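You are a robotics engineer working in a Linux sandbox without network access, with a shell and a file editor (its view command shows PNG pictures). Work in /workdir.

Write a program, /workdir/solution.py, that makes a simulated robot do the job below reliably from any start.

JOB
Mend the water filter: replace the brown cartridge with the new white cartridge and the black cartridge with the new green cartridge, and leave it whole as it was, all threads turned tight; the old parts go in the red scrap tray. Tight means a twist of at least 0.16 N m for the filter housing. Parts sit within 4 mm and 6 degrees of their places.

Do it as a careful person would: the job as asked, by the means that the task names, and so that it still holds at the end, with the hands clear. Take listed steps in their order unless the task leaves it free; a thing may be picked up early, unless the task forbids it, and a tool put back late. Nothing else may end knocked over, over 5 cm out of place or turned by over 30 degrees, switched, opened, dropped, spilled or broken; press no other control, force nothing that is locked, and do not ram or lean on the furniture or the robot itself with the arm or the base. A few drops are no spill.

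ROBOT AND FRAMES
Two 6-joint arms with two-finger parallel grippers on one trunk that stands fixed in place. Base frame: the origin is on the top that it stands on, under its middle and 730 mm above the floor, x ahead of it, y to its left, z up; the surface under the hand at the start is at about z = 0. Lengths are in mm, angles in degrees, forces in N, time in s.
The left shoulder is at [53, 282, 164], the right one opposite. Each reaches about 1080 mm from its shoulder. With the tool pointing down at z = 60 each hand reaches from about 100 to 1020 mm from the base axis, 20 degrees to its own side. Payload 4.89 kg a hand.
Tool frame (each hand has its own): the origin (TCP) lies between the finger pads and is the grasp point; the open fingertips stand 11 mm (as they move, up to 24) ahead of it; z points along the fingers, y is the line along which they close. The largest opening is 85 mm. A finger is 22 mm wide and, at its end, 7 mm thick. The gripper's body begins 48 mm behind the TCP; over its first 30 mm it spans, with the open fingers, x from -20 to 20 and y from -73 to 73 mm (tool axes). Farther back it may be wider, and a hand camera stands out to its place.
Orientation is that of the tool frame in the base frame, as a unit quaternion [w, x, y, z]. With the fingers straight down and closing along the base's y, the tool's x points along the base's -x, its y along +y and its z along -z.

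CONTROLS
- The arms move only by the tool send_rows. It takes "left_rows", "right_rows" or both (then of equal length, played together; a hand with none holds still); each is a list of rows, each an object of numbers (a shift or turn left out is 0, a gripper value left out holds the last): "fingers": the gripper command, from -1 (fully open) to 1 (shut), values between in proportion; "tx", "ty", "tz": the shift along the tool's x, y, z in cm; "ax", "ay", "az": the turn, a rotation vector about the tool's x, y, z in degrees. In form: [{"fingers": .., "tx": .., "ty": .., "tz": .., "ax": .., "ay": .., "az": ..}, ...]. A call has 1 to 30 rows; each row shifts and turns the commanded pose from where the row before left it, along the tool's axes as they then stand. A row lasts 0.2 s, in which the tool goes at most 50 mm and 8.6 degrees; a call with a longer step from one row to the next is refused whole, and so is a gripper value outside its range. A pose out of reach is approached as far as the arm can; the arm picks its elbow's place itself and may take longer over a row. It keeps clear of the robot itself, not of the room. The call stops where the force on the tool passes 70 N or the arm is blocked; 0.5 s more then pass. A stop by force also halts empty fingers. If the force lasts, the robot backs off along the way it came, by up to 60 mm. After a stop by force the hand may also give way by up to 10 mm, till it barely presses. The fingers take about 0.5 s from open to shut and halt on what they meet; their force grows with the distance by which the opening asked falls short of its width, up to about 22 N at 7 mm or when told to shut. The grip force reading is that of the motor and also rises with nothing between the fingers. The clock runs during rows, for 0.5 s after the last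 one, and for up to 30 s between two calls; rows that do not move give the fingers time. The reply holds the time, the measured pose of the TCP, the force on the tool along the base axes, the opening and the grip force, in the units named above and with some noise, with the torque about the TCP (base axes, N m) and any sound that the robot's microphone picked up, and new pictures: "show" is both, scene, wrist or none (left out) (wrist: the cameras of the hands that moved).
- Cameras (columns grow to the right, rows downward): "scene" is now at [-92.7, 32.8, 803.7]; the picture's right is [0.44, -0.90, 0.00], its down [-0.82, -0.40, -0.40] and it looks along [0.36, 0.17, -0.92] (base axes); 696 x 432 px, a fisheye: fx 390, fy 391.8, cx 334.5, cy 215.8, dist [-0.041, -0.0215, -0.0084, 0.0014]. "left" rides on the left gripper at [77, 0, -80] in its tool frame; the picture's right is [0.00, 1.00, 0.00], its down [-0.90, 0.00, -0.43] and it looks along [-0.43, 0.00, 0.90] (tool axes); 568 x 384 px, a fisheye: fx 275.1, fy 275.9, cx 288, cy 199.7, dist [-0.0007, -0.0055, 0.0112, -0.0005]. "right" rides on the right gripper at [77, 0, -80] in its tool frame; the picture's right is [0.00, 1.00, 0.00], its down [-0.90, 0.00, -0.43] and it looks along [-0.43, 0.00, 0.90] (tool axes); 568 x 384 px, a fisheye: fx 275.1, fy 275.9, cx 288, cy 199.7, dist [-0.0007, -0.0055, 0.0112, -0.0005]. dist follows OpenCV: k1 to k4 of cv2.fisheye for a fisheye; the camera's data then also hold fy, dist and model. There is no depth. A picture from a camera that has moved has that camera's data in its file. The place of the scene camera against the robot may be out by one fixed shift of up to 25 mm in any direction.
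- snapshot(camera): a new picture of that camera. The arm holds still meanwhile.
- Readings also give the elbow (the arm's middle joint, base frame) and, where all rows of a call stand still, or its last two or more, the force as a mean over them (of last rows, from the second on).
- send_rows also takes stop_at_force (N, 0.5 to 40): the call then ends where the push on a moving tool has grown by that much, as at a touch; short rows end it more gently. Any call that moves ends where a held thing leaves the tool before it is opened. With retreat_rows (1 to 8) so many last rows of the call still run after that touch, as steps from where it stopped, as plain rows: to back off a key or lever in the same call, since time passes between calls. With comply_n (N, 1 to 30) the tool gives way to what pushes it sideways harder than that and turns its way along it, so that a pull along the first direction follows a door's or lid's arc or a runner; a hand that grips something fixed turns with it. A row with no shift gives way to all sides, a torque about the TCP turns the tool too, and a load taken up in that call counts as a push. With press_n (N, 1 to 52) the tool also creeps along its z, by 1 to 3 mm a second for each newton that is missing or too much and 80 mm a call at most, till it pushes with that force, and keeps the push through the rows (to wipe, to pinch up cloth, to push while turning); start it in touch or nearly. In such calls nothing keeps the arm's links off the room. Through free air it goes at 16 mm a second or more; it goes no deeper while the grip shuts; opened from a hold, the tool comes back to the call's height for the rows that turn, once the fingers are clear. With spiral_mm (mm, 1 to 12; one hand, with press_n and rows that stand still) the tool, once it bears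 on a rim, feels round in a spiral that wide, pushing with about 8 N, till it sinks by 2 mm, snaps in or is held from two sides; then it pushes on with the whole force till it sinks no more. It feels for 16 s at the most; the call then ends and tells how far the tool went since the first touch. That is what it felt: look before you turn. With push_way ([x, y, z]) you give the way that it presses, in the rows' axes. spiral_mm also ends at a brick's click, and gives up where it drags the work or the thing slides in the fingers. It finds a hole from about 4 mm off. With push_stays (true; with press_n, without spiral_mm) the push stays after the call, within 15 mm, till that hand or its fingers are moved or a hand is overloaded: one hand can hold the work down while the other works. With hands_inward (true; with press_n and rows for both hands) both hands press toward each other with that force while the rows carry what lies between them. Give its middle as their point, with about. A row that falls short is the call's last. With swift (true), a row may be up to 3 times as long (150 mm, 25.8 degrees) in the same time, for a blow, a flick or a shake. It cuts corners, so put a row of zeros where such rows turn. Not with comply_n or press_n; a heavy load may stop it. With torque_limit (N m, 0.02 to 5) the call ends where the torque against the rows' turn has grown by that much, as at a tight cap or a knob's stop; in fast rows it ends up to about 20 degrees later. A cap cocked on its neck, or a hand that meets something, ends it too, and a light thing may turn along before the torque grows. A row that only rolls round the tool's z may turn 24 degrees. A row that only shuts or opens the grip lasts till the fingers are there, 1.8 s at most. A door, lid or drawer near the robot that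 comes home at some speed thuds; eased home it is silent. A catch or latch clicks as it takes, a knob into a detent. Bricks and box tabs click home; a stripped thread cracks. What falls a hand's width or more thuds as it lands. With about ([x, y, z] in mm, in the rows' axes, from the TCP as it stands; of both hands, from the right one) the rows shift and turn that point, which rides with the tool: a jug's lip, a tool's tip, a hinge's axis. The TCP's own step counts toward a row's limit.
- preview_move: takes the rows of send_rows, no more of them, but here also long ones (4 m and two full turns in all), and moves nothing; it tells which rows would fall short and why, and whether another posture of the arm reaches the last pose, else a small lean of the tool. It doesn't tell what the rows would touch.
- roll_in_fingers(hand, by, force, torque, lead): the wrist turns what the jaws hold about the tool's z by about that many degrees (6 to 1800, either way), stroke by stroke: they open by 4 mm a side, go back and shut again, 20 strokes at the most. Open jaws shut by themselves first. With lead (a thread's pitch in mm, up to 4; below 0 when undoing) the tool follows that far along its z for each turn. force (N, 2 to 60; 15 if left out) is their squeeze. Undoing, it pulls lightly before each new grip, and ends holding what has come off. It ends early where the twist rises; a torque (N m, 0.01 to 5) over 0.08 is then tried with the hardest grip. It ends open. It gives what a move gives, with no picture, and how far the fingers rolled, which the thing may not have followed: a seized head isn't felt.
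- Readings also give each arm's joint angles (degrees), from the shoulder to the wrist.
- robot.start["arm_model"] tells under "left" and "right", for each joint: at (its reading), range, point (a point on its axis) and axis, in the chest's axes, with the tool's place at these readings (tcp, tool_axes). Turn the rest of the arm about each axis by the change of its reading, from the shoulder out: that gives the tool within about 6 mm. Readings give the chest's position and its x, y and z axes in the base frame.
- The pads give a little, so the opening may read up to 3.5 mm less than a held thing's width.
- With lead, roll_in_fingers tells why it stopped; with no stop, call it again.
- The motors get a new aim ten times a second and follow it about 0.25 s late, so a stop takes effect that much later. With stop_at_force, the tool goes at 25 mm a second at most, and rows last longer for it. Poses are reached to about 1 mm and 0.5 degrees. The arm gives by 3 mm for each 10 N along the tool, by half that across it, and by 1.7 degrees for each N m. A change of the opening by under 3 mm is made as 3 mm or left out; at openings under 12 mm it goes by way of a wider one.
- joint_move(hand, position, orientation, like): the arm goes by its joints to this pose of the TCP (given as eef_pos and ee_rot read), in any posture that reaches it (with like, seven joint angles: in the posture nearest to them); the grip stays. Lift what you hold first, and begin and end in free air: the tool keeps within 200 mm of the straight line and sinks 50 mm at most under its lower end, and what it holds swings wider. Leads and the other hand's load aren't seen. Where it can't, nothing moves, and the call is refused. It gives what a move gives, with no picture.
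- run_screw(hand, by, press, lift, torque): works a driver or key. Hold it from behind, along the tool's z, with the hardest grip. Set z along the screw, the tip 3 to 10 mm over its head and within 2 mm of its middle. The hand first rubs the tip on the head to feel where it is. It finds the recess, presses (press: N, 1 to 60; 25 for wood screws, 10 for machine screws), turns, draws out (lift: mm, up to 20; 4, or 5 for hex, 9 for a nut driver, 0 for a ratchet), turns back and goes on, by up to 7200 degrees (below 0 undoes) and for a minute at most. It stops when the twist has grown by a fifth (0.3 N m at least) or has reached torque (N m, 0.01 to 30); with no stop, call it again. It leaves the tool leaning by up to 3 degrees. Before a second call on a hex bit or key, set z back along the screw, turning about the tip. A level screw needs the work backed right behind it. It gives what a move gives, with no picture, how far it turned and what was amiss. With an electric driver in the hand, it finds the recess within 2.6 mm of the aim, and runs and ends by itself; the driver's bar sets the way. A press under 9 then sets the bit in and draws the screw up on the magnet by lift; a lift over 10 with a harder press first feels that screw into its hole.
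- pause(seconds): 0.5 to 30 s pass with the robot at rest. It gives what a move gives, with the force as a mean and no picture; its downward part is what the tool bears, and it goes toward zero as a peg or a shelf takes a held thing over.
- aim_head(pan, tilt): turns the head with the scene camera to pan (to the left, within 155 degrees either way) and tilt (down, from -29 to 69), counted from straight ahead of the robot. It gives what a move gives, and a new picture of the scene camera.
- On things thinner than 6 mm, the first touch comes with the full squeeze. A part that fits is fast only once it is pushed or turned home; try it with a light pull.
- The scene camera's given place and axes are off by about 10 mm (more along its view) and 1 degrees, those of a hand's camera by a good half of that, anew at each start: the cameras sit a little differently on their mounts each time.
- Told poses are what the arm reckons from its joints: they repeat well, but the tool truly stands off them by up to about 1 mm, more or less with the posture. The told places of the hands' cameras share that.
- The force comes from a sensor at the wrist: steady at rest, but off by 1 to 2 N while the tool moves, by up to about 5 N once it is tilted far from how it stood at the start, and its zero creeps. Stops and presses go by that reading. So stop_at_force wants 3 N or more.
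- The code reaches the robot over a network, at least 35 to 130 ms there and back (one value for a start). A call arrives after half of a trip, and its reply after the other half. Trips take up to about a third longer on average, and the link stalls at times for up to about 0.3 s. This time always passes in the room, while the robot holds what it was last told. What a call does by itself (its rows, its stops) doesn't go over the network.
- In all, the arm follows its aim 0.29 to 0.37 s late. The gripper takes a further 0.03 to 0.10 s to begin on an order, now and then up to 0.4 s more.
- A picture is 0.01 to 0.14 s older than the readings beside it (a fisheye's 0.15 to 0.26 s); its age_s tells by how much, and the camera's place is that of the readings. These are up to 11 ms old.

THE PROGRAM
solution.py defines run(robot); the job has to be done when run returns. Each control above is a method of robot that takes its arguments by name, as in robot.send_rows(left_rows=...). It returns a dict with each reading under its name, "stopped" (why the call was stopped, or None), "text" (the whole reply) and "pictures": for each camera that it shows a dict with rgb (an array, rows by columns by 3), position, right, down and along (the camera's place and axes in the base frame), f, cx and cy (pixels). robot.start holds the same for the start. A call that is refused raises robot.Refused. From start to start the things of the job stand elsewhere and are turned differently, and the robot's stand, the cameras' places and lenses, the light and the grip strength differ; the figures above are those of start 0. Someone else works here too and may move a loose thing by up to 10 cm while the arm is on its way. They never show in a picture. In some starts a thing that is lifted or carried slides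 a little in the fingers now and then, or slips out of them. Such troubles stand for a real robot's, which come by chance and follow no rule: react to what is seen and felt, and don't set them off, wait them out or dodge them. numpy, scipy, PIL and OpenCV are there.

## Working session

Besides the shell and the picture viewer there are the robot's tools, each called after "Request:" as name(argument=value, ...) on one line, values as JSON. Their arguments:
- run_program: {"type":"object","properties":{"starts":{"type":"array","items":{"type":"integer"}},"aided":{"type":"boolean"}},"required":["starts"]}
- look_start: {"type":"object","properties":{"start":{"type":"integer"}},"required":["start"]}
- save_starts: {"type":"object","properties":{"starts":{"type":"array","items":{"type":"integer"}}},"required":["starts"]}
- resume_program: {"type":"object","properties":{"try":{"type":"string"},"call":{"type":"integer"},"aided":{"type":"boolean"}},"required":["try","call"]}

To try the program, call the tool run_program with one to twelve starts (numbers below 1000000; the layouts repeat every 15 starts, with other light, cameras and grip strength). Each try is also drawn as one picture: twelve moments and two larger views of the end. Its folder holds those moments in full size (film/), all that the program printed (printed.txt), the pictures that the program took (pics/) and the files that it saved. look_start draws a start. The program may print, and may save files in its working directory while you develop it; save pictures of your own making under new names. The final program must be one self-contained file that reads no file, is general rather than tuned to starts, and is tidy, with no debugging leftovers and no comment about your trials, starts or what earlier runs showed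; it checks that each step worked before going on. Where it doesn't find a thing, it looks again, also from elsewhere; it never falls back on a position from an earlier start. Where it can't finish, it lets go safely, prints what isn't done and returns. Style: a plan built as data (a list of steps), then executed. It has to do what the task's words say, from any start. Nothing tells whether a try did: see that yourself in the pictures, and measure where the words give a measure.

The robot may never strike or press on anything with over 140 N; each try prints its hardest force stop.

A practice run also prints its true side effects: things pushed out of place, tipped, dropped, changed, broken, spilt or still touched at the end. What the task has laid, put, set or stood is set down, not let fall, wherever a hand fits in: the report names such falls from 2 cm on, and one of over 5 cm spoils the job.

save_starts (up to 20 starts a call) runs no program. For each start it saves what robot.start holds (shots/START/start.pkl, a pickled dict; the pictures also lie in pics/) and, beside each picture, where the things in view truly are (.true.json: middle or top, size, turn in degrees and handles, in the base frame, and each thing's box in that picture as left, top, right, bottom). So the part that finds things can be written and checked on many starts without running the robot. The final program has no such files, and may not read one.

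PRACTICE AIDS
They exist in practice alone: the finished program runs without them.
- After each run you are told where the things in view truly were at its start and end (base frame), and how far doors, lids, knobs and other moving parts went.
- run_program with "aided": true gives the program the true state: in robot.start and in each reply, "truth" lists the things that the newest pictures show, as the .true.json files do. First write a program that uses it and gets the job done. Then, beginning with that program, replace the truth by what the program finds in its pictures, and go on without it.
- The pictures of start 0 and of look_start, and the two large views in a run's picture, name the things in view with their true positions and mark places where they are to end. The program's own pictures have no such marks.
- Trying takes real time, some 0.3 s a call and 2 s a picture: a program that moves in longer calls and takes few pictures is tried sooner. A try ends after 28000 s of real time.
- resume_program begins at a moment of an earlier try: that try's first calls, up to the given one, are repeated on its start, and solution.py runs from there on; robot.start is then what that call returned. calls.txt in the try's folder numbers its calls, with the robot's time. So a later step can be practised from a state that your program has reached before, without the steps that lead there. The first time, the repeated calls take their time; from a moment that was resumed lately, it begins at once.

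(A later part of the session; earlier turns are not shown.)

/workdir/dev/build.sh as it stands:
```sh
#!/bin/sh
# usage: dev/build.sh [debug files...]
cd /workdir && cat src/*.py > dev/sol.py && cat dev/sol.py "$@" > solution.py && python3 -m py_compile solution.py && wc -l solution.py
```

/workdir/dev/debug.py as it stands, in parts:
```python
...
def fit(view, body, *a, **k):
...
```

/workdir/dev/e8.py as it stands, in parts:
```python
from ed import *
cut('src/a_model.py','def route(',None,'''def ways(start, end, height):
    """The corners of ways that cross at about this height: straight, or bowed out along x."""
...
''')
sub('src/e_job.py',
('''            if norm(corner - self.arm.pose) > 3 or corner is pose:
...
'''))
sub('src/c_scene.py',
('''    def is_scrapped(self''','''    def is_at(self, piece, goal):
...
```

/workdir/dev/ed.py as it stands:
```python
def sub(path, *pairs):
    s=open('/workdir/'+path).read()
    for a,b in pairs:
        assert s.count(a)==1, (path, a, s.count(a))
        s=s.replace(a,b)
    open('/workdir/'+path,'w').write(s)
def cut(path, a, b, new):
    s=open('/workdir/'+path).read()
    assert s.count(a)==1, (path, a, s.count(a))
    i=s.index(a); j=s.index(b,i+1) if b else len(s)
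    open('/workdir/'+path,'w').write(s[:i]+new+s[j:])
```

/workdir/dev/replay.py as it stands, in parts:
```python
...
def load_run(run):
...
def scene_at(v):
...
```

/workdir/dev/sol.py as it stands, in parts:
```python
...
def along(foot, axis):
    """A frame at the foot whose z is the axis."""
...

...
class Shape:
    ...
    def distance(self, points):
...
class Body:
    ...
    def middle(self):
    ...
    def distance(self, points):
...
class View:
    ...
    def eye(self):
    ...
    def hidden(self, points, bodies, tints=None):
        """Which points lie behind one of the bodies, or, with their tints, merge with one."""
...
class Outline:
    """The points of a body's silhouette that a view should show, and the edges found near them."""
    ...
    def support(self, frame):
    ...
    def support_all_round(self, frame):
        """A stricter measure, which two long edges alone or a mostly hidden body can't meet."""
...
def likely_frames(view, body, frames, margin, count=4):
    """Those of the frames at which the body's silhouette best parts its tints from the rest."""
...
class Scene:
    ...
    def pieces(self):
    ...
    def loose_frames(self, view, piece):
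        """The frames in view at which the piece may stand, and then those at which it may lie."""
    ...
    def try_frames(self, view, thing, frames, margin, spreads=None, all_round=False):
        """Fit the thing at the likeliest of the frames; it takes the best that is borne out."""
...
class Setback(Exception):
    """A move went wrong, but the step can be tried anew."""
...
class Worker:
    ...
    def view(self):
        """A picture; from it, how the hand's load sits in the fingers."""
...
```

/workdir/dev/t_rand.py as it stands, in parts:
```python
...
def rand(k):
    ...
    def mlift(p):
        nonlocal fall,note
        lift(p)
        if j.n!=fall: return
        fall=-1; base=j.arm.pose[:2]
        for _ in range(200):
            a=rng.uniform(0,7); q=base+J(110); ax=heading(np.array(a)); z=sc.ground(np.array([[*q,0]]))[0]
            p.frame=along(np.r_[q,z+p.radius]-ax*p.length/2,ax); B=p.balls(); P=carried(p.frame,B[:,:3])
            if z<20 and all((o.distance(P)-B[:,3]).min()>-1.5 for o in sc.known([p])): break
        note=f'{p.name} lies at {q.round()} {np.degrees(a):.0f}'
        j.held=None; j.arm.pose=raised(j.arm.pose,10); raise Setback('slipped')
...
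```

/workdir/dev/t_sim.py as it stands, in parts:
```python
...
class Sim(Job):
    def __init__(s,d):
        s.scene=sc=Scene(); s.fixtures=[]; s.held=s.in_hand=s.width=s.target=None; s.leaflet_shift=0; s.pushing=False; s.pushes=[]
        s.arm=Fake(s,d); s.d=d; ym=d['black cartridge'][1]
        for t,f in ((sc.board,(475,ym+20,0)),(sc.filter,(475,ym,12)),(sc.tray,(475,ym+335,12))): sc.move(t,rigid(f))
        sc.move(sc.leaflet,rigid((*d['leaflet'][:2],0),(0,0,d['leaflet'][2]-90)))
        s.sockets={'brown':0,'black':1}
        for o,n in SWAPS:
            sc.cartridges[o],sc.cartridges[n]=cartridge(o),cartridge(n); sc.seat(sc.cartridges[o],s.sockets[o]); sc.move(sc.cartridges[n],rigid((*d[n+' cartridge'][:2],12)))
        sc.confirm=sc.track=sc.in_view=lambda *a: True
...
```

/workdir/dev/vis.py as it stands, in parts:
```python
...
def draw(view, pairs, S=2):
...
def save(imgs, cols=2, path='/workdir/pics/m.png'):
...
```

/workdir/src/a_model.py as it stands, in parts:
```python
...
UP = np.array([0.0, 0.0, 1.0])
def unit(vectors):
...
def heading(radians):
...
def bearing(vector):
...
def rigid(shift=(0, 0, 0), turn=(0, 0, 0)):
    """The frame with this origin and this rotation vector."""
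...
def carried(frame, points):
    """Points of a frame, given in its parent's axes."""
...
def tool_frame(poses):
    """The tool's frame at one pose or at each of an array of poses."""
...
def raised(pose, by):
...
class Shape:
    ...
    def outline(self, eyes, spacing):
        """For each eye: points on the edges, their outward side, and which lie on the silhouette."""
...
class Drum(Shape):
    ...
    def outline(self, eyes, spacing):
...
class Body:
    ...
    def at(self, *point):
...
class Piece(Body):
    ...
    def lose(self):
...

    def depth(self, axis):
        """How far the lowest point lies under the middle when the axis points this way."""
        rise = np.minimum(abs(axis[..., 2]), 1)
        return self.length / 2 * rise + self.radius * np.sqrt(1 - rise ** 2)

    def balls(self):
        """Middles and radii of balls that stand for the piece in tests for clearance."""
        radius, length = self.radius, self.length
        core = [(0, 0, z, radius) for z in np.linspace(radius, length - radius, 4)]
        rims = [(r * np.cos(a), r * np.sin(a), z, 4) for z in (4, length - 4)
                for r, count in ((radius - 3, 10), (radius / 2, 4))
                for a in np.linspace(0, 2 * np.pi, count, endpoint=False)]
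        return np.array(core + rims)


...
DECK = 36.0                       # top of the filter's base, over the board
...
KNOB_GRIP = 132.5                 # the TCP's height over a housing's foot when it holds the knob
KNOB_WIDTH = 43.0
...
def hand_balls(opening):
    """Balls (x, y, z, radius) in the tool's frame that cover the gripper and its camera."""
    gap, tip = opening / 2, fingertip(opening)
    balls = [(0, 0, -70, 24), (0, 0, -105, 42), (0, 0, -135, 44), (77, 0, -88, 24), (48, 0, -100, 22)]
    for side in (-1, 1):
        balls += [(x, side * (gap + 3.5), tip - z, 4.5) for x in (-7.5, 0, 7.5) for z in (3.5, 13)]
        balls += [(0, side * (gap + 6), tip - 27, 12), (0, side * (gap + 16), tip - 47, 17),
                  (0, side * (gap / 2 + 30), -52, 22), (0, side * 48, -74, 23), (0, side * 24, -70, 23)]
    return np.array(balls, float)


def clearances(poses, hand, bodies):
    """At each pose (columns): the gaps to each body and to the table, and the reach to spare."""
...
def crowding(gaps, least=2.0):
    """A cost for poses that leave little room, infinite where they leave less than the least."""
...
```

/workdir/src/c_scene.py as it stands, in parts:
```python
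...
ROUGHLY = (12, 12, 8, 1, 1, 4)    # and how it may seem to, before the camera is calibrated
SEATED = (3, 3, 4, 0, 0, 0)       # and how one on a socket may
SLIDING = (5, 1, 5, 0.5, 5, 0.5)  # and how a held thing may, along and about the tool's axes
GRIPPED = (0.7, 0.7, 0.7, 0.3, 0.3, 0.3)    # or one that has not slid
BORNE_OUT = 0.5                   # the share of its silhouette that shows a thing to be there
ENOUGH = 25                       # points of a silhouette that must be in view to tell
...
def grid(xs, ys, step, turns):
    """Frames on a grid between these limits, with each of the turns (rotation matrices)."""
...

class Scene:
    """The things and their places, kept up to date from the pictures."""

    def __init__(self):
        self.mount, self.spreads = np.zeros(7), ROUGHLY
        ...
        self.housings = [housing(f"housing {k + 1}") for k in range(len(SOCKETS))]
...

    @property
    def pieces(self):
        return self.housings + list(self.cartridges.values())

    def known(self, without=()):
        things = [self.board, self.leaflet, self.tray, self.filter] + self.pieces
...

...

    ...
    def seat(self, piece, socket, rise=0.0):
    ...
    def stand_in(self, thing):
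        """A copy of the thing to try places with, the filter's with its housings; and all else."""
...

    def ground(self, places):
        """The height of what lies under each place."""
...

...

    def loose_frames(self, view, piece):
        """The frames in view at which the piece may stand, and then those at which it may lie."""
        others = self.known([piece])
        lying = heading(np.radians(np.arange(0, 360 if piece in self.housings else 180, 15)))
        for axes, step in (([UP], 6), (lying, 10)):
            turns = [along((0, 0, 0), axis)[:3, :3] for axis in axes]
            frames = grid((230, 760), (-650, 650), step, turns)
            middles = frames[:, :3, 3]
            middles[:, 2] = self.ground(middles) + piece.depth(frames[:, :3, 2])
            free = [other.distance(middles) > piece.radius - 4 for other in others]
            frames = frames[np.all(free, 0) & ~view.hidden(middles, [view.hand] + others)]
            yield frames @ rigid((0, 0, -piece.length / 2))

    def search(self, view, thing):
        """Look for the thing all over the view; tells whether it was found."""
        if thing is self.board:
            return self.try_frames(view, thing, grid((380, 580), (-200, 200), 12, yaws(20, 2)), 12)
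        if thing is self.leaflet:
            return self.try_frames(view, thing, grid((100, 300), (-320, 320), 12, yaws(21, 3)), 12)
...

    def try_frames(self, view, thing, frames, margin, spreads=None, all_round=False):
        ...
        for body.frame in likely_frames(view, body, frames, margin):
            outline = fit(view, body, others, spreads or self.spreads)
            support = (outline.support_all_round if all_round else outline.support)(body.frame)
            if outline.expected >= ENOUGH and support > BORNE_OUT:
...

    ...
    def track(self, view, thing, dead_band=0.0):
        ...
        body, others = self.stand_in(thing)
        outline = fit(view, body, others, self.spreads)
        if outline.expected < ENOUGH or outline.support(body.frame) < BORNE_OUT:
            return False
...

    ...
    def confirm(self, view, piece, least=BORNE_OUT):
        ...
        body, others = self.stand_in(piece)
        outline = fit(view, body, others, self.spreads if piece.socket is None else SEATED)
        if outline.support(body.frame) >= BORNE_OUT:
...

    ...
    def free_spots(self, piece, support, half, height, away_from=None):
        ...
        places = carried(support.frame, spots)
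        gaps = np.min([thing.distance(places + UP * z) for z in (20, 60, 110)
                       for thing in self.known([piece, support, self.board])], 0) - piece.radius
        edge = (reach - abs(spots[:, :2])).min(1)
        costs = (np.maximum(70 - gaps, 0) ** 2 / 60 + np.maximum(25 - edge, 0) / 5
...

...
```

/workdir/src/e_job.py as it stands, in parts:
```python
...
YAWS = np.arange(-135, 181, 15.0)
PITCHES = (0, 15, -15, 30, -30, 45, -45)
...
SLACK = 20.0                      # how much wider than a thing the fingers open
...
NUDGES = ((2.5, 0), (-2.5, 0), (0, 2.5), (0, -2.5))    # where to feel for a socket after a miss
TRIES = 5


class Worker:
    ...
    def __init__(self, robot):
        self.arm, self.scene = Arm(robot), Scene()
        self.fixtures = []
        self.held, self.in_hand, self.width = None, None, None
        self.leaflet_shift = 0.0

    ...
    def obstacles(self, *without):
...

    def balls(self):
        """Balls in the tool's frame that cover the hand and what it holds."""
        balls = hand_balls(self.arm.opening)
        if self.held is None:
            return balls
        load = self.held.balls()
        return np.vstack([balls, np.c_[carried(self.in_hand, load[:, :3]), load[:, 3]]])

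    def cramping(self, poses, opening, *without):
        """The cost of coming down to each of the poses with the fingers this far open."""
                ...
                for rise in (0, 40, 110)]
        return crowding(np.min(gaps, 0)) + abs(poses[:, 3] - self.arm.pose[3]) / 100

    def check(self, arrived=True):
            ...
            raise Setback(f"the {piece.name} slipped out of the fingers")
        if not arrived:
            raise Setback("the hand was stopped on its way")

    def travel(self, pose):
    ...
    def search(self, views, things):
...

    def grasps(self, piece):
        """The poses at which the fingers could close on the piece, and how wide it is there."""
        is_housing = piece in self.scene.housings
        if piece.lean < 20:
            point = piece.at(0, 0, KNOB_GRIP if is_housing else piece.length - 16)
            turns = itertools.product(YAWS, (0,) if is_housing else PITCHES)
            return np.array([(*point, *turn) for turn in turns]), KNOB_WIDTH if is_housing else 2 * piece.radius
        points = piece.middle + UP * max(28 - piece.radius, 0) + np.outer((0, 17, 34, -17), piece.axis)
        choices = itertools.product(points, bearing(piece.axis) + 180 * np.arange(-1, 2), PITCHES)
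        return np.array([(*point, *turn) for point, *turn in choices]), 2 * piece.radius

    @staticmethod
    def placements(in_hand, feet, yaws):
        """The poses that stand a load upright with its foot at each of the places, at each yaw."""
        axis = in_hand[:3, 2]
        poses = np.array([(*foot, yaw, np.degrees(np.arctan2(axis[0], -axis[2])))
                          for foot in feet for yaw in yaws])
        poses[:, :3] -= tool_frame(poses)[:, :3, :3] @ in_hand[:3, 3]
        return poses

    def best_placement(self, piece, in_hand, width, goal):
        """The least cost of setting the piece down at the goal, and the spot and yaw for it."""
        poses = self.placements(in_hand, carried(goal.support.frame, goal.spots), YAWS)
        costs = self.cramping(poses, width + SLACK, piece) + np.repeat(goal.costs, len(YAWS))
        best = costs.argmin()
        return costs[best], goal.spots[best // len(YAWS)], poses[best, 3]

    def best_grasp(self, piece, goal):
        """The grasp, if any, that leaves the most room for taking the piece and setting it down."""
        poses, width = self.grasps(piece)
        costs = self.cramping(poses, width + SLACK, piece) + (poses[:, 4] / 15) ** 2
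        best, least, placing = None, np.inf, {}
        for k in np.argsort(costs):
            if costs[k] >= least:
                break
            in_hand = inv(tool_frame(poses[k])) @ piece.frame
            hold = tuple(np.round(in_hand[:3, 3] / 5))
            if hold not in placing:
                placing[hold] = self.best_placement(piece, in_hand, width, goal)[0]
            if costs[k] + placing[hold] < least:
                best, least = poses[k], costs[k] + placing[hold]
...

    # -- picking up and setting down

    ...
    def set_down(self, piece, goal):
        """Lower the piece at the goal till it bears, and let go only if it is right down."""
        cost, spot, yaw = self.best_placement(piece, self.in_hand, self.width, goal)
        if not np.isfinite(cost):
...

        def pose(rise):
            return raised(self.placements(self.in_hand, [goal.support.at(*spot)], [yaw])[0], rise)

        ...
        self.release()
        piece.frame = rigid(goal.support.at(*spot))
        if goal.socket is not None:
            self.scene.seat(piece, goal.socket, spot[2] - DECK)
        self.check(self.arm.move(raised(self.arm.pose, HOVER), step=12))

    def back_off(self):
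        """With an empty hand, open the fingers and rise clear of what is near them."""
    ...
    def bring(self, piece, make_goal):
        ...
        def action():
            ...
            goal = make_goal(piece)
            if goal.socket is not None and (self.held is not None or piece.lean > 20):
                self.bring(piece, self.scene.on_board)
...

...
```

View /workdir/pics/m.png

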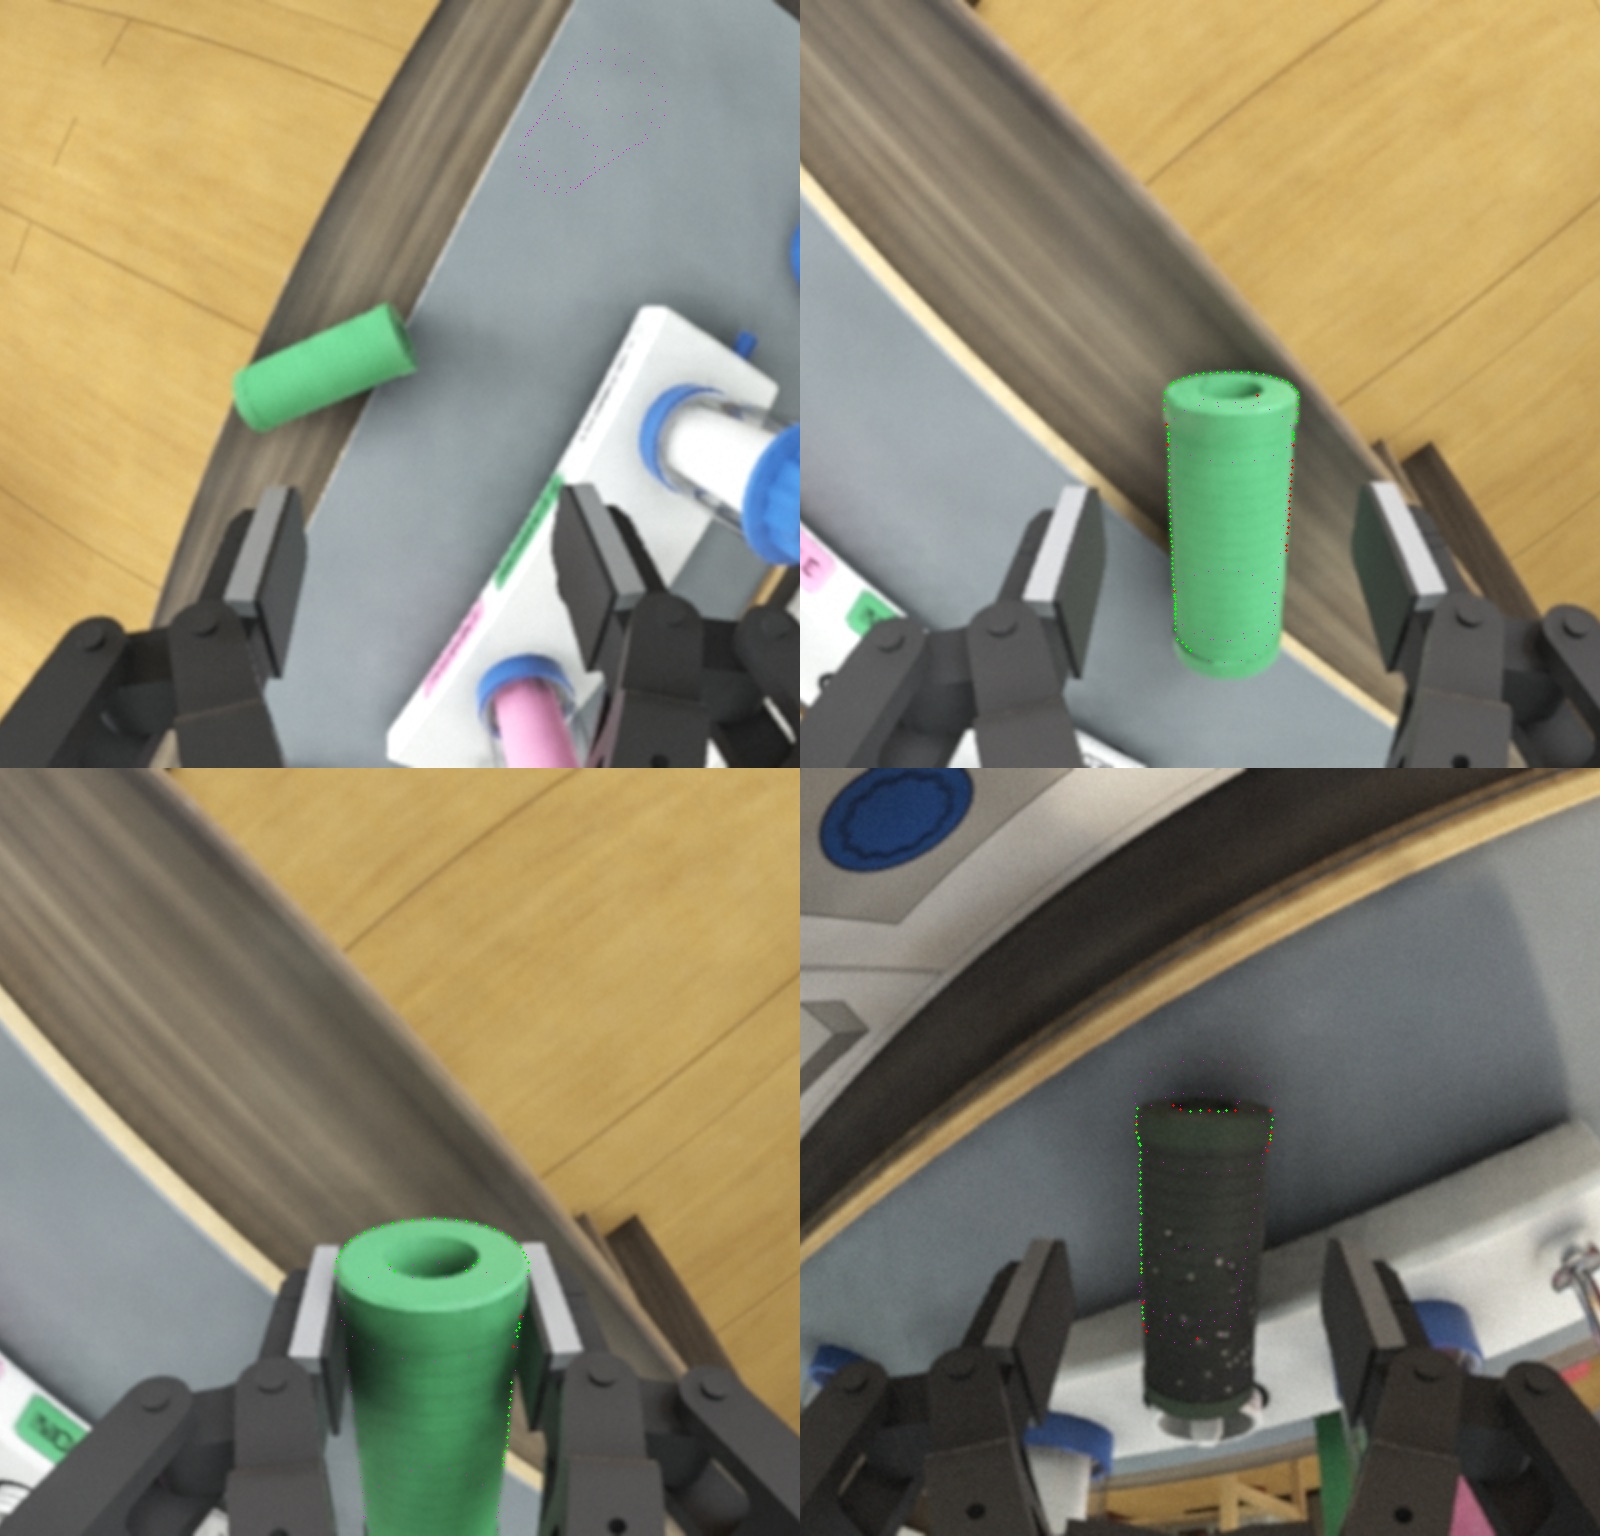

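```bash
cd /workdir && cp -r src src_bak_026 && python3 - <<'EOF'
import sys; sys.path.insert(0,'dev')
from ed import *
sub('src/a_model.py',
('''    balls = [(0, 0, -70, 24), (0, 0, -105, 42), (0, 0, -135, 44), (77, 0, -88, 24), (48, 0, -100, 22)]
''','''    balls = [(0, 0, -70, 24), (0, 0, -105, 42), (0, 0, -135, 44), (77, 0, -88, 24), (48, 0, -100, 22)]
    balls += [(*37 * heading(angle)[:2], -86, 10) for angle in np.radians(np.arange(120, 241, 20))]
'''),
('''    def depth(self, axis):''','''    @property
    def fallen(self):
        return self.lean > 20

    def depth(self, axis):'''))
sub('src/c_scene.py',
('''SEATED = (3, 3, 4, 0, 0, 0)       # and how one on a socket may
''','''SEATED = (3, 3, 4, 0, 0, 0)       # and how one on a socket may
FALLEN = (12, 12, 3, 3, 3, 4)     # and one that has fallen over, perhaps onto something
'''),
('''        """The frames in view at which the piece may stand, and then those at which it may lie."""
        others = self.known([piece])
        lying = heading(np.radians(np.arange(0, 360 if piece in self.housings else 180, 15)))
        for axes, step in (([UP], 6), (lying, 10)):
''','''        """The frames in view at which the piece may stand; then lie; then lean on something."""
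        others = self.known([piece])
        lying = heading(np.radians(np.arange(0, 360, 15)))
        leaning = unit(np.vstack([lying + slope * UP for slope in (0.45, 1.1)]))
        if piece in self.housings:
            leaning = np.vstack([leaning, -leaning])
        for axes, step in (([UP], 6), (lying if piece in self.housings else lying[:12], 10), (leaning, 12)):
'''),
('''            outline = fit(view, body, others, spreads or self.spreads)
''','''            outline = fit(view, body, others, spreads or self.leeway(body))
'''),
('''        outline = fit(view, body, others, self.spreads)
        if outline.expected < ENOUGH''','''        outline = fit(view, body, others, self.leeway(body))
        if outline.expected < ENOUGH'''),
('''self.spreads if piece.socket is None else SEATED)''','''self.leeway(body) if piece.socket is None else SEATED)'''),
('''    def ground(self, places):''','''    def leeway(self, body):
        return FALLEN if isinstance(body, Piece) and body.fallen else self.spreads

    def ground(self, places):'''))
sub('src/e_job.py',
('''TRIES = 5
''','''LAST_RESORT = 300.0               # cost of a pose that is taken only where no other will do
TRIES = 5
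'''),
('''        self.fixtures = []
''','''        self.fixtures, self.stops = [], []
'''),
('''        return crowding(np.min(gaps, 0)) + abs(poses[:, 3] - self.arm.pose[3]) / 100
''','''        stopped = sum(norm((poses - stop) / (30, 30, 120, 40, 12), axis=1) < 1 for stop in self.stops)
        return crowding(np.min(gaps, 0)) + abs(poses[:, 3] - self.arm.pose[3]) / 100 + LAST_RESORT * stopped
'''),
('''        if not arrived:
            raise Setback("the hand was stopped on its way")''','''        if not arrived:
            self.stops.append(self.arm.pose)
            raise Setback("the hand was stopped on its way")'''))
cut('src/e_job.py','    def grasps(self, piece):','    # -- picking up and setting down','''    def grasps(self, piece):
        """The poses at which the fingers could close on the piece, their costs, and its width there."""
        is_housing, width = piece in self.scene.housings, 2 * piece.radius
        if piece.fallen:
            places = [(piece.middle + offset * piece.axis + (max(28 - piece.radius, 0) + rise) * UP, 5 * rise)
                      for offset in (0, 17, 34, -17, -34) for rise in (0, 6)]
            turns = list(itertools.product(bearing(piece.axis) + 180 * np.arange(-1, 2), PITCHES))
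        elif is_housing:
            places, turns, width = [(piece.at(0, 0, KNOB_GRIP), 0)], [(yaw, 0) for yaw in YAWS], KNOB_WIDTH
        else:
            places, turns = [(piece.at(0, 0, piece.length - 16), 0)], list(itertools.product(YAWS, PITCHES))
        choices = np.array([(*place, yaw, pitch, cost + (pitch / 15) ** 2)
                            for place, cost in places for yaw, pitch in turns])
        return choices[:, :5], choices[:, 5], width

    @staticmethod
    def placements(piece, in_hand, places, yaws, lying):
        """The poses that bring the load down on each of the places, upright or lying, at each yaw."""
        pitch = np.degrees(np.arctan2(in_hand[0, 2], -in_hand[2, 2]))
        point, height = in_hand[:3, 3], 0
        if lying:
            pitch, point, height = pitch - np.copysign(90, pitch), carried(in_hand, piece.centre), piece.radius
        poses = raised([(*place, yaw, pitch) for place in places for yaw in yaws], height)
        poses[:, :3] -= tool_frame(poses)[:, :3, :3] @ point
        return poses

    def best_placement(self, piece, in_hand, width, goal):
        """The least cost of setting the piece down at the goal; the spot and yaw, and whether lying."""
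        choices = []
        for lying in (False, True):
            poses = self.placements(piece, in_hand, carried(goal.support.frame, goal.spots), YAWS, lying)
            costs = self.cramping(poses, width + SLACK, piece) + np.repeat(goal.costs, len(YAWS))
            if lying:
                gaps = clearances(raised(poses, 8), piece.balls(in_hand), self.obstacles(piece))
                costs += LAST_RESORT + crowding(gaps, 5)
            best = costs.argmin()
            choices.append((costs[best], goal.spots[best // len(YAWS)], poses[best, 3], lying))
            if goal.socket is not None or costs[best] < LAST_RESORT:
                break
        return min(choices, key=lambda choice: choice[0])

    def best_grasp(self, piece, goal):
        """The grasp, if any, that leaves the most room for taking the piece and setting it down."""
        poses, costs, width = self.grasps(piece)
        costs = costs + self.cramping(poses, width + SLACK, piece)
        best, least, placing = None, np.inf, {}
        for k in np.argsort(costs):
            if costs[k] >= least:
                break
            in_hand = inv(tool_frame(poses[k])) @ piece.frame
            hold = tuple(np.round(in_hand[:3, 3] / 8))
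            if hold not in placing:
                placing[hold] = self.best_placement(piece, in_hand, width, goal)[0]
            if costs[k] + placing[hold] < least:
                best, least = poses[k], costs[k] + placing[hold]
        return best, width

''')
sub('src/e_job.py',
('''        if self.held is None:
            return balls
        load = self.held.balls()
        return np.vstack([balls, np.c_[carried(self.in_hand, load[:, :3]), load[:, 3]]])
''','''        return balls if self.held is None else np.vstack([balls, self.held.balls(self.in_hand)])
'''),
("        cost, spot, yaw = self.best_placement(","        cost, spot, yaw, lying = self.best_placement("),
("self.placements(self.in_hand, [goal.support.at(*spot)], [yaw])[0], rise)","self.placements(piece, self.in_hand, [goal.support.at(*spot)], [yaw], lying)[0], rise)"),
('''        piece.frame = rigid(goal.support.at(*spot))
        if goal.socket is not None:
            self.scene.seat(piece, goal.socket, spot[2] - DECK)
''','''        if goal.socket is not None:
            self.scene.seat(piece, goal.socket, spot[2] - DECK)
        elif not lying:
            piece.frame = rigid(goal.support.at(*spot))
'''),
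("        poses, width = self.grasps(piece)\n        poses = poses[","        poses, _, width = self.grasps(piece)\n        poses = poses["),
("self.held is not None or piece.lean > 20):","self.held is not None or piece.fallen):"))
sub('src/a_model.py',
('''    def balls(self):
        """Middles and radii of balls that stand for the piece in tests for clearance."""''','''    def balls(self, frame):
        """Middles and radii of balls that stand for the piece, at this frame, in tests for clearance."""'''),
('''        return np.array(core + rims)
''','''        balls = np.array(core + rims)
        return np.c_[carried(frame, balls[:, :3]), balls[:, 3]]
'''))
sub('dev/t_rand.py',("B=p.balls(); P=carried(p.frame,B[:,:3])","B=p.balls(p.frame); P=B[:,:3]"))
sub('dev/t_sim.py',("s.fixtures=[];","s.fixtures=[]; s.stops=[];"))
EOF
dev/build.sh dev/debug.py && cd dev && cat > t_lean.py <<'EOF'
from replay import *
imgs=[]
for a in sys.argv[1:]:
    run,t,name=a.split(':'); V=load_run(run)
    v=min(V,key=lambda v:abs(v['t']-float(t))); sc=scene_at(v)
    p=[x for x in sc.pieces if x.name.startswith(name)][0]; p.lose(); t0=time.process_time()
    ok=sc.search(v['view'],p); b,o=sc.stand_in(p); O=Outline(v['view'],b,o,2.5)
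    T=[(x['centre'],x['tilt'],x['yaw']) for x in v['truth'] or [] if x['name']==p.name]
    print(a,ok,p.middle,'lean %.1f'%p.lean,'bearing %.1f'%bearing(p.axis),O.expected,round(O.support(b.frame),2),'cpu %.1f'%(time.process_time()-t0),T)
    imgs.append(draw(v['view'],[(b,o)],2)[:,168:-168])
save(imgs,2)
EOF
grep -n "search View black\|picture" ../runs/022_start53/log.txt | tail -22 | cut -c1-100;  python3 t_lean.py 026_start109:489.5:green 026_start109:526.8:green 026_start109:532.8:green 022_start53:553:black
```

```text
1745 solution.py
440:    > t573.2 picture [316.3 -13.  239.8  -0.1  -0.3]
441:    search View black cartridge -> False cpu 1.7
445:    > t580.4 picture [386.5 -82.6 240.4  89.8   0.1]
446:    search View black cartridge -> False cpu 1.7
450:    > t587.5 picture [ 455.2  -19.2  240.5 -185.2    0.1]
451:    search View black cartridge -> False cpu 1.6
455:    > t597.0 picture [429.9 -58.7 430.2  -0.1   4.8]
456:    search View black cartridge -> True cpu 1.8
463:    > t611.5 picture [356.9   5.4  95.2 -31.8 -14.8]
465:    search View black cartridge -> False cpu 1.5
473:    > t617.5 picture [356.4   5.8 150.  -32.2 -14.8]
474:    search View black cartridge -> False cpu 1.6
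478:    > t624.7 picture [385.6  56.5 240.  -90.2  -0. ]
479:    search View black cartridge -> True cpu 1.4
486:    > t638.5 picture [361.4   2.3  94.9 -45.1 -29.6]
488:    search View black cartridge -> False cpu 1.6
496:    > t644.8 picture [361.    2.  149.7 -45.1 -29.6]
497:    search View black cartridge -> False cpu 1.6
501:    > t652.2 picture [384.7  49.2 239.4 -90.   -0.2]
502:    search View black cartridge -> True cpu 1.5
509:    > t671.5 picture [ 361.1    3.3   95.2 -224.8   29.9]
511:    search View black cartridge -> False cpu 1.6
026_start109:489.5:green True [664.28 -96.48  24.06] lean 94.5 bearing 49.9 82 0.89 cpu 2.5 []
026_start109:526.8:green True [664.22 -95.45  26.67] lean 94.8 bearing 49.9 128 0.9 cpu 2.4 []
026_start109:532.8:green False [661.95 -97.2   19.  ] lean 90.0 bearing 49.0 95 0.47 cpu 7.6 []
022_start53:553:black True [388.19 -14.71  49.32] lean 64.7 bearing -33.0 107 0.71 cpu 8.0 [([388.0, -14.0, 48.0], 116, 41.0)]
```

```bash
cd /workdir/dev && python3 t_lean.py $(for t in 573.2 580.4 587.5 597 611.5 617.5 624.7; do echo 022_start53:$t:black; done) | cut -c1-140 & cd /workdir/dev; cat > t_false.py <<'EOF'
"""search for a piece in views with that piece's true place blocked out: any find is false"""
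from replay import *
import collections
n=0; bad=0; t0=time.process_time()
for run in sys.argv[1:]:
    V=[v for v in load_run(run) if 'board' in v['things'] and v['tool'][2,3]>190]
    for i,v in enumerate(V[::4]):
        for k in (0,3,4,5,6)[i%2::2]:
            sc=scene_at(v); p=sc.pieces[k]
            if p.name==v['held']: continue
            ghost=copy.copy(p); sc.cartridges['ghost']=ghost; was=p.middle
            if k==0 and p.socket is not None: continue
            p.lose(); n+=1
            for s,frames in enumerate(sc.loose_frames(v['view'],p)):
                if sc.try_frames(v['view'],p,frames,6,all_round=True):
                    bad+=1; print(run,v['t'],p.name,'set',s,'at',p.middle.round(),'lean %.0f'%p.lean,'true',was.round(),flush=True); break
        v['view'].layers={}
print(n,bad,time.process_time()-t0)
EOF
timeout 550 python3 t_false.py 026_start100 026_start104 026_start107 026_start108; wait
```

```text
022_start53:573.2:black False [386.17 -13.02  31.  ] lean 90.0 bearing 148.1 74 0.14 cpu 15.0 [([388.0, -14.0, 48.0], 116, 41.0)]
022_start53:580.4:black False [386.17 -13.02  31.  ] lean 90.0 bearing 148.1 67 0.15 cpu 10.1 [([388.0, -14.0, 48.0], 116, 41.0)]
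022_start53:587.5:black True [389.23 -13.95  50.59] lean 63.1 bearing -32.9 101 0.71 cpu 10.4 [([388.0, -14.0, 48.0], 116, 41.0)]
022_start53:597:black True [385.53 -12.99  34.06] lean 89.0 bearing 148.4 50 0.58 cpu 5.5 [([388.0, -14.0, 48.0], 116, 41.0)]
022_start53:611.5:black False [385.56 -12.75  31.  ] lean 90.0 bearing 148.0 124 0.12 cpu 9.5 [([388.0, -14.0, 48.0], 116, 41.0)]
022_start53:617.5:black False [385.56 -12.75  31.  ] lean 90.0 bearing 148.0 103 0.16 cpu 11.6 [([388.0, -14.0, 48.0], 116, 41.0)]
022_start53:624.7:black True [385.59 -19.47  35.22] lean 89.5 bearing 134.9 76 0.57 cpu 3.5 [([388.0, -14.0, 48.0], 116, 41.0)]
40 0 352.154345814
```

```bash
cd /workdir/dev && cat > t_lean2.py <<'EOF'
from replay import *
V=load_run('022_start53'); imgs=[]
true=along((0,0,0),unit(np.array([np.cos(np.radians(-33))*np.sin(np.radians(64)),np.sin(np.radians(-33))*np.sin(np.radians(64)),np.cos(np.radians(64))])))
true=rigid((388.3,-14.3,48.5))@true@rigid((0,0,-47.5))
for t in (573.2,580.4,597,611.5,617.5,624.7):
    v=min(V,key=lambda v:abs(v['t']-t)); sc=scene_at(v); p=sc.cartridges['black']; p.frame=true.copy(); p.socket=None
    b,o=sc.stand_in(p); O=fit(v['view'],b,o,FALLEN); print(t,'from truth',b.middle,'%.0f'%b.lean,O.expected,'s %.2f all %.2f'%(O.support(b.frame),O.support_all_round(b.frame)))
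    imgs.append(draw(v['view'],[(b,o)],2)[100:668,268:-268])
    F=list(sc.loose_frames(v['view'],p))[2]; t0=time.process_time()
    for b.frame in likely_frames(v['view'],b,F,6):
        s=(b.middle.round(),round(b.lean),round(bearing(b.axis))); O=fit(v['view'],b,o,FALLEN); print('    ',s,'->',b.middle.round(),'%.0f'%b.lean,O.expected,'s %.2f all %.2f'%(O.support(b.frame),O.support_all_round(b.frame)))
    print('   ',len(F),time.process_time()-t0)
save(imgs,3)
EOF
python3 t_lean2.py
```

```text
573.2 from truth [387.46 -14.18  49.86] 62 95 s 0.69 all 0.69
     (array([494., -26.,  96.]), 42, 165) -> [495. -23.  98.] 45 73 s 0.51 all 0.47
     (array([434., 226.,  64.]), 42, -135) -> [432. 226.  63.] 45 70 s 0.47 all 0.45
     (array([290., 130.,  48.]), 42, -105) -> [290. 133.  45.] 46 82 s 0.37 all 0.19
     (array([290., 118.,  48.]), 42, 105) -> [291. 121.  44.] 45 82 s 0.47 all 0.21
    118872 1.123635642
580.4 from truth [388.01 -14.83  48.5 ] 63 95 s 0.65 all 0.65
     (array([542., -50.,  60.]), 42, -150) -> [546. -47.  61.] 43 51 s 0.36 all 0.23
     (array([302., 154.,  48.]), 42, -75) -> [304. 146.  49.] 40 57 s 0.32 all 0.21
     (array([518., -62.,  96.]), 42, -150) -> [529. -55.  95.] 45 73 s 0.45 all 0.37
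     (array([362., -14.,  60.]), 42, -60) -> [362. -11.  57.] 44 90 s 0.37 all 0.29
    120096 0.6442639670000005
597 from truth [386.26 -14.59  48.96] 62 60 s 0.82 all 0.82
     (array([302., 130.,  48.]), 42, -75) -> [303. 131.  47.] 42 57 s 0.37 all 0.24
     (array([ 302., -194.,   37.]), 66, 90) -> [ 304. -191.   35.] 65 58 s 0.33 all 0.29
     (array([ 674., -638.,   37.]), 66, 150) -> [ 678. -641.   38.] 68 44 s 0.49 all 0.49
     (array([302.,  94.,  48.]), 42, -75) -> [304.  99.  47.] 43 57 s 0.44 all 0.35
    188136 1.4495467069999997
611.5 from truth [388.05 -14.55  49.3 ] 65 110 s 0.72 all 0.63
     (array([ 302., -158.,   37.]), 66, 90) -> [ 303. -160.   37.] 71 97 s 0.27 all 0.19
     (array([290., -26.,  48.]), 42, -105) -> [291. -29.  45.] 45 119 s 0.35 all 0.26
     (array([290., -98.,  48.]), 42, 105) -> [291. -97.  48.] 41 107 s 0.34 all 0.19
     (array([290.,  -2.,  48.]), 42, 105) -> [290.  -2.  49.] 44 115 s 0.29 all 0.16
    99288 0.6097652350000011
617.5 from truth [387.75 -14.45  48.73] 66 104 s 0.61 all 0.47
     (array([ 290., -218.,   48.]), 42, 105) -> [ 294. -219.   50.] 43 81 s 0.56 all 0.24
     (array([638., 262.,  37.]), 66, -135) -> [631. 261.  37.] 63 43 s 0.44 all 0.27
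     (array([290., -50.,  48.]), 42, -105) -> [292. -50.  51.] 38 120 s 0.38 all 0.22
     (array([ 302., -134.,   48.]), 42, 90) -> [ 302. -130.   47.] 37 91 s 0.30 all 0.17
    116880 0.8415953730000041
624.7 from truth [388.35 -13.39  49.64] 64 80 s 0.67 all 0.67
     (array([410., -26.,  60.]), 42, 105) -> [413. -29.  63.] 44 69 s 0.42 all 0.29
     (array([ 302., -230.,   48.]), 42, 75) -> [ 306. -219.   49.] 45 44 s 0.43 all 0.28
     (array([458., -26.,  96.]), 42, 90) -> [462. -27.  96.] 38 25 s 0.77 all 0.22
     (array([ 458., -110.,   96.]), 42, 105) -> [ 453. -107.   99.] 45 71 s 0.47 all 0.45
    122304 0.6785777210000035
```

View /workdir/pics/m.png

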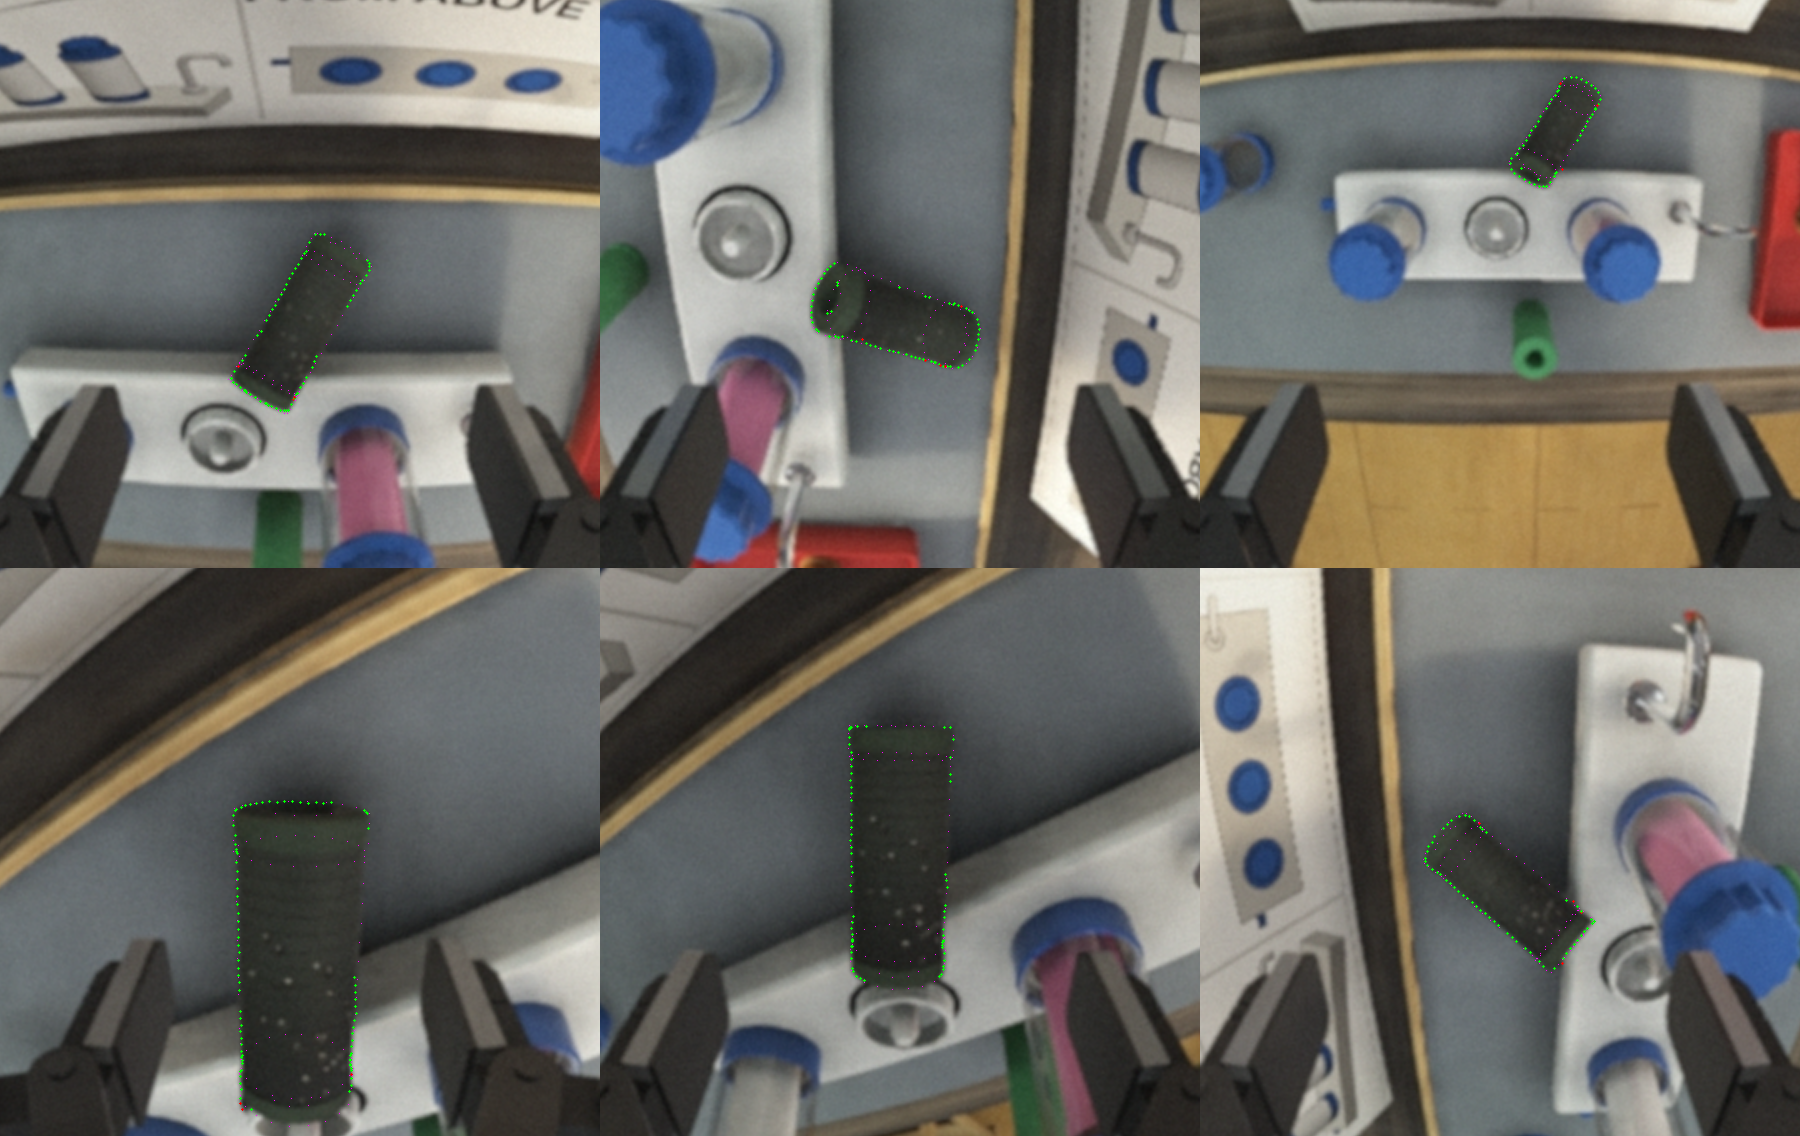

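```bash
cd /workdir && python3 - <<'EOF'
import sys; sys.path.insert(0,'dev')
from ed import *
cut('src/c_scene.py','    def loose_frames(self, view, piece):','    def search(self, view, thing):','''    def loose_frames(self, view, piece):
        """The frames in view at which the piece may stand; then lie; then lean on something."""
        others, two_ended = self.known([piece]), piece in self.housings
        for lean in (0, 90, 65, 42) + ((115, 138) if two_ended else ()):
            sweep = 1 if lean == 0 else 180 if lean == 90 and not two_ended else 360
            turns = np.array([rigid(turn=yaw * UP) @ rigid(turn=(0, lean, 0)) for yaw in range(0, sweep, 15)])
            frames = grid((230, 760), (-650, 650), 10 if lean else 6, [np.eye(3)])
            middles = frames[:, :3, 3]
            middles[:, 2] = self.ground(middles) + piece.depth(turns[0, :3, 2])
            free = gap_to(others, middles) > piece.radius - 4
            frames = (frames[free & ~view.hidden(middles, [view.hand] + others), None] @ turns).reshape(-1, 4, 4)
            if lean % 90:
                upward = frames[:, :3, 2] * np.sign(90 - lean)
                gaps = [gap_to(others, frames[:, :3, 3] + k * piece.length * upward) for k in (0.15, 0.4)]
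                frames = frames[abs(np.min(gaps, 0) - piece.radius) < 8]
            yield frames @ rigid((0, 0, -piece.length / 2))

''')
sub('src/c_scene.py',
('''        gaps = np.min([thing.distance(places + UP * z) for z in (20, 60, 110)
                       for thing in self.known([piece, support, self.board])], 0) - piece.radius
''','''        others = self.known([piece, support, self.board])
        gaps = np.min([gap_to(others, places + UP * z) for z in (20, 60, 110)], 0) - piece.radius
'''),
('''class Scene:''','''def gap_to(bodies, points):
    return np.min([body.distance(points) for body in bodies], 0)


class Scene:'''))
EOF
dev/build.sh dev/debug.py && cd dev && python3 t_lean.py $(for t in 553 573.2 580.4 587.5 597 611.5 617.5 624.7; do echo 022_start53:$t:black; done) 026_start109:489.5:green 026_start109:526.8:green| cut -c1-120
```

```text
1750 solution.py
022_start53:553:black False [386.17 -13.02  31.  ] lean 90.0 bearing 148.1 123 0.12 cpu 3.1 [([388.0, -14.0, 48.0], 116,
022_start53:573.2:black False [386.17 -13.02  31.  ] lean 90.0 bearing 148.1 74 0.14 cpu 3.3 [([388.0, -14.0, 48.0], 116
022_start53:580.4:black True [388.02 -14.64  48.22] lean 63.4 bearing -33.7 98 0.67 cpu 1.9 [([388.0, -14.0, 48.0], 116,
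022_start53:587.5:black True [389.1  -13.88  50.52] lean 63.3 bearing -33.0 102 0.71 cpu 2.4 [([388.0, -14.0, 48.0], 116
022_start53:597:black False [386.17 -13.02  31.  ] lean 90.0 bearing 148.1 46 0.57 cpu 4.3 [([388.0, -14.0, 48.0], 116, 
022_start53:611.5:black False [385.56 -12.75  31.  ] lean 90.0 bearing 148.0 124 0.12 cpu 2.9 [([388.0, -14.0, 48.0], 11
022_start53:617.5:black False [385.56 -12.75  31.  ] lean 90.0 bearing 148.0 103 0.16 cpu 3.5 [([388.0, -14.0, 48.0], 11
022_start53:624.7:black True [385.56 -19.21  35.69] lean 89.8 bearing 135.0 75 0.57 cpu 0.7 [([388.0, -14.0, 48.0], 116,
026_start109:489.5:green True [665.02 -95.66  21.28] lean 91.9 bearing 50.2 78 0.78 cpu 0.6 []
026_start109:526.8:green True [664.22 -95.45  26.64] lean 94.9 bearing 49.9 130 0.91 cpu 0.6 []
```

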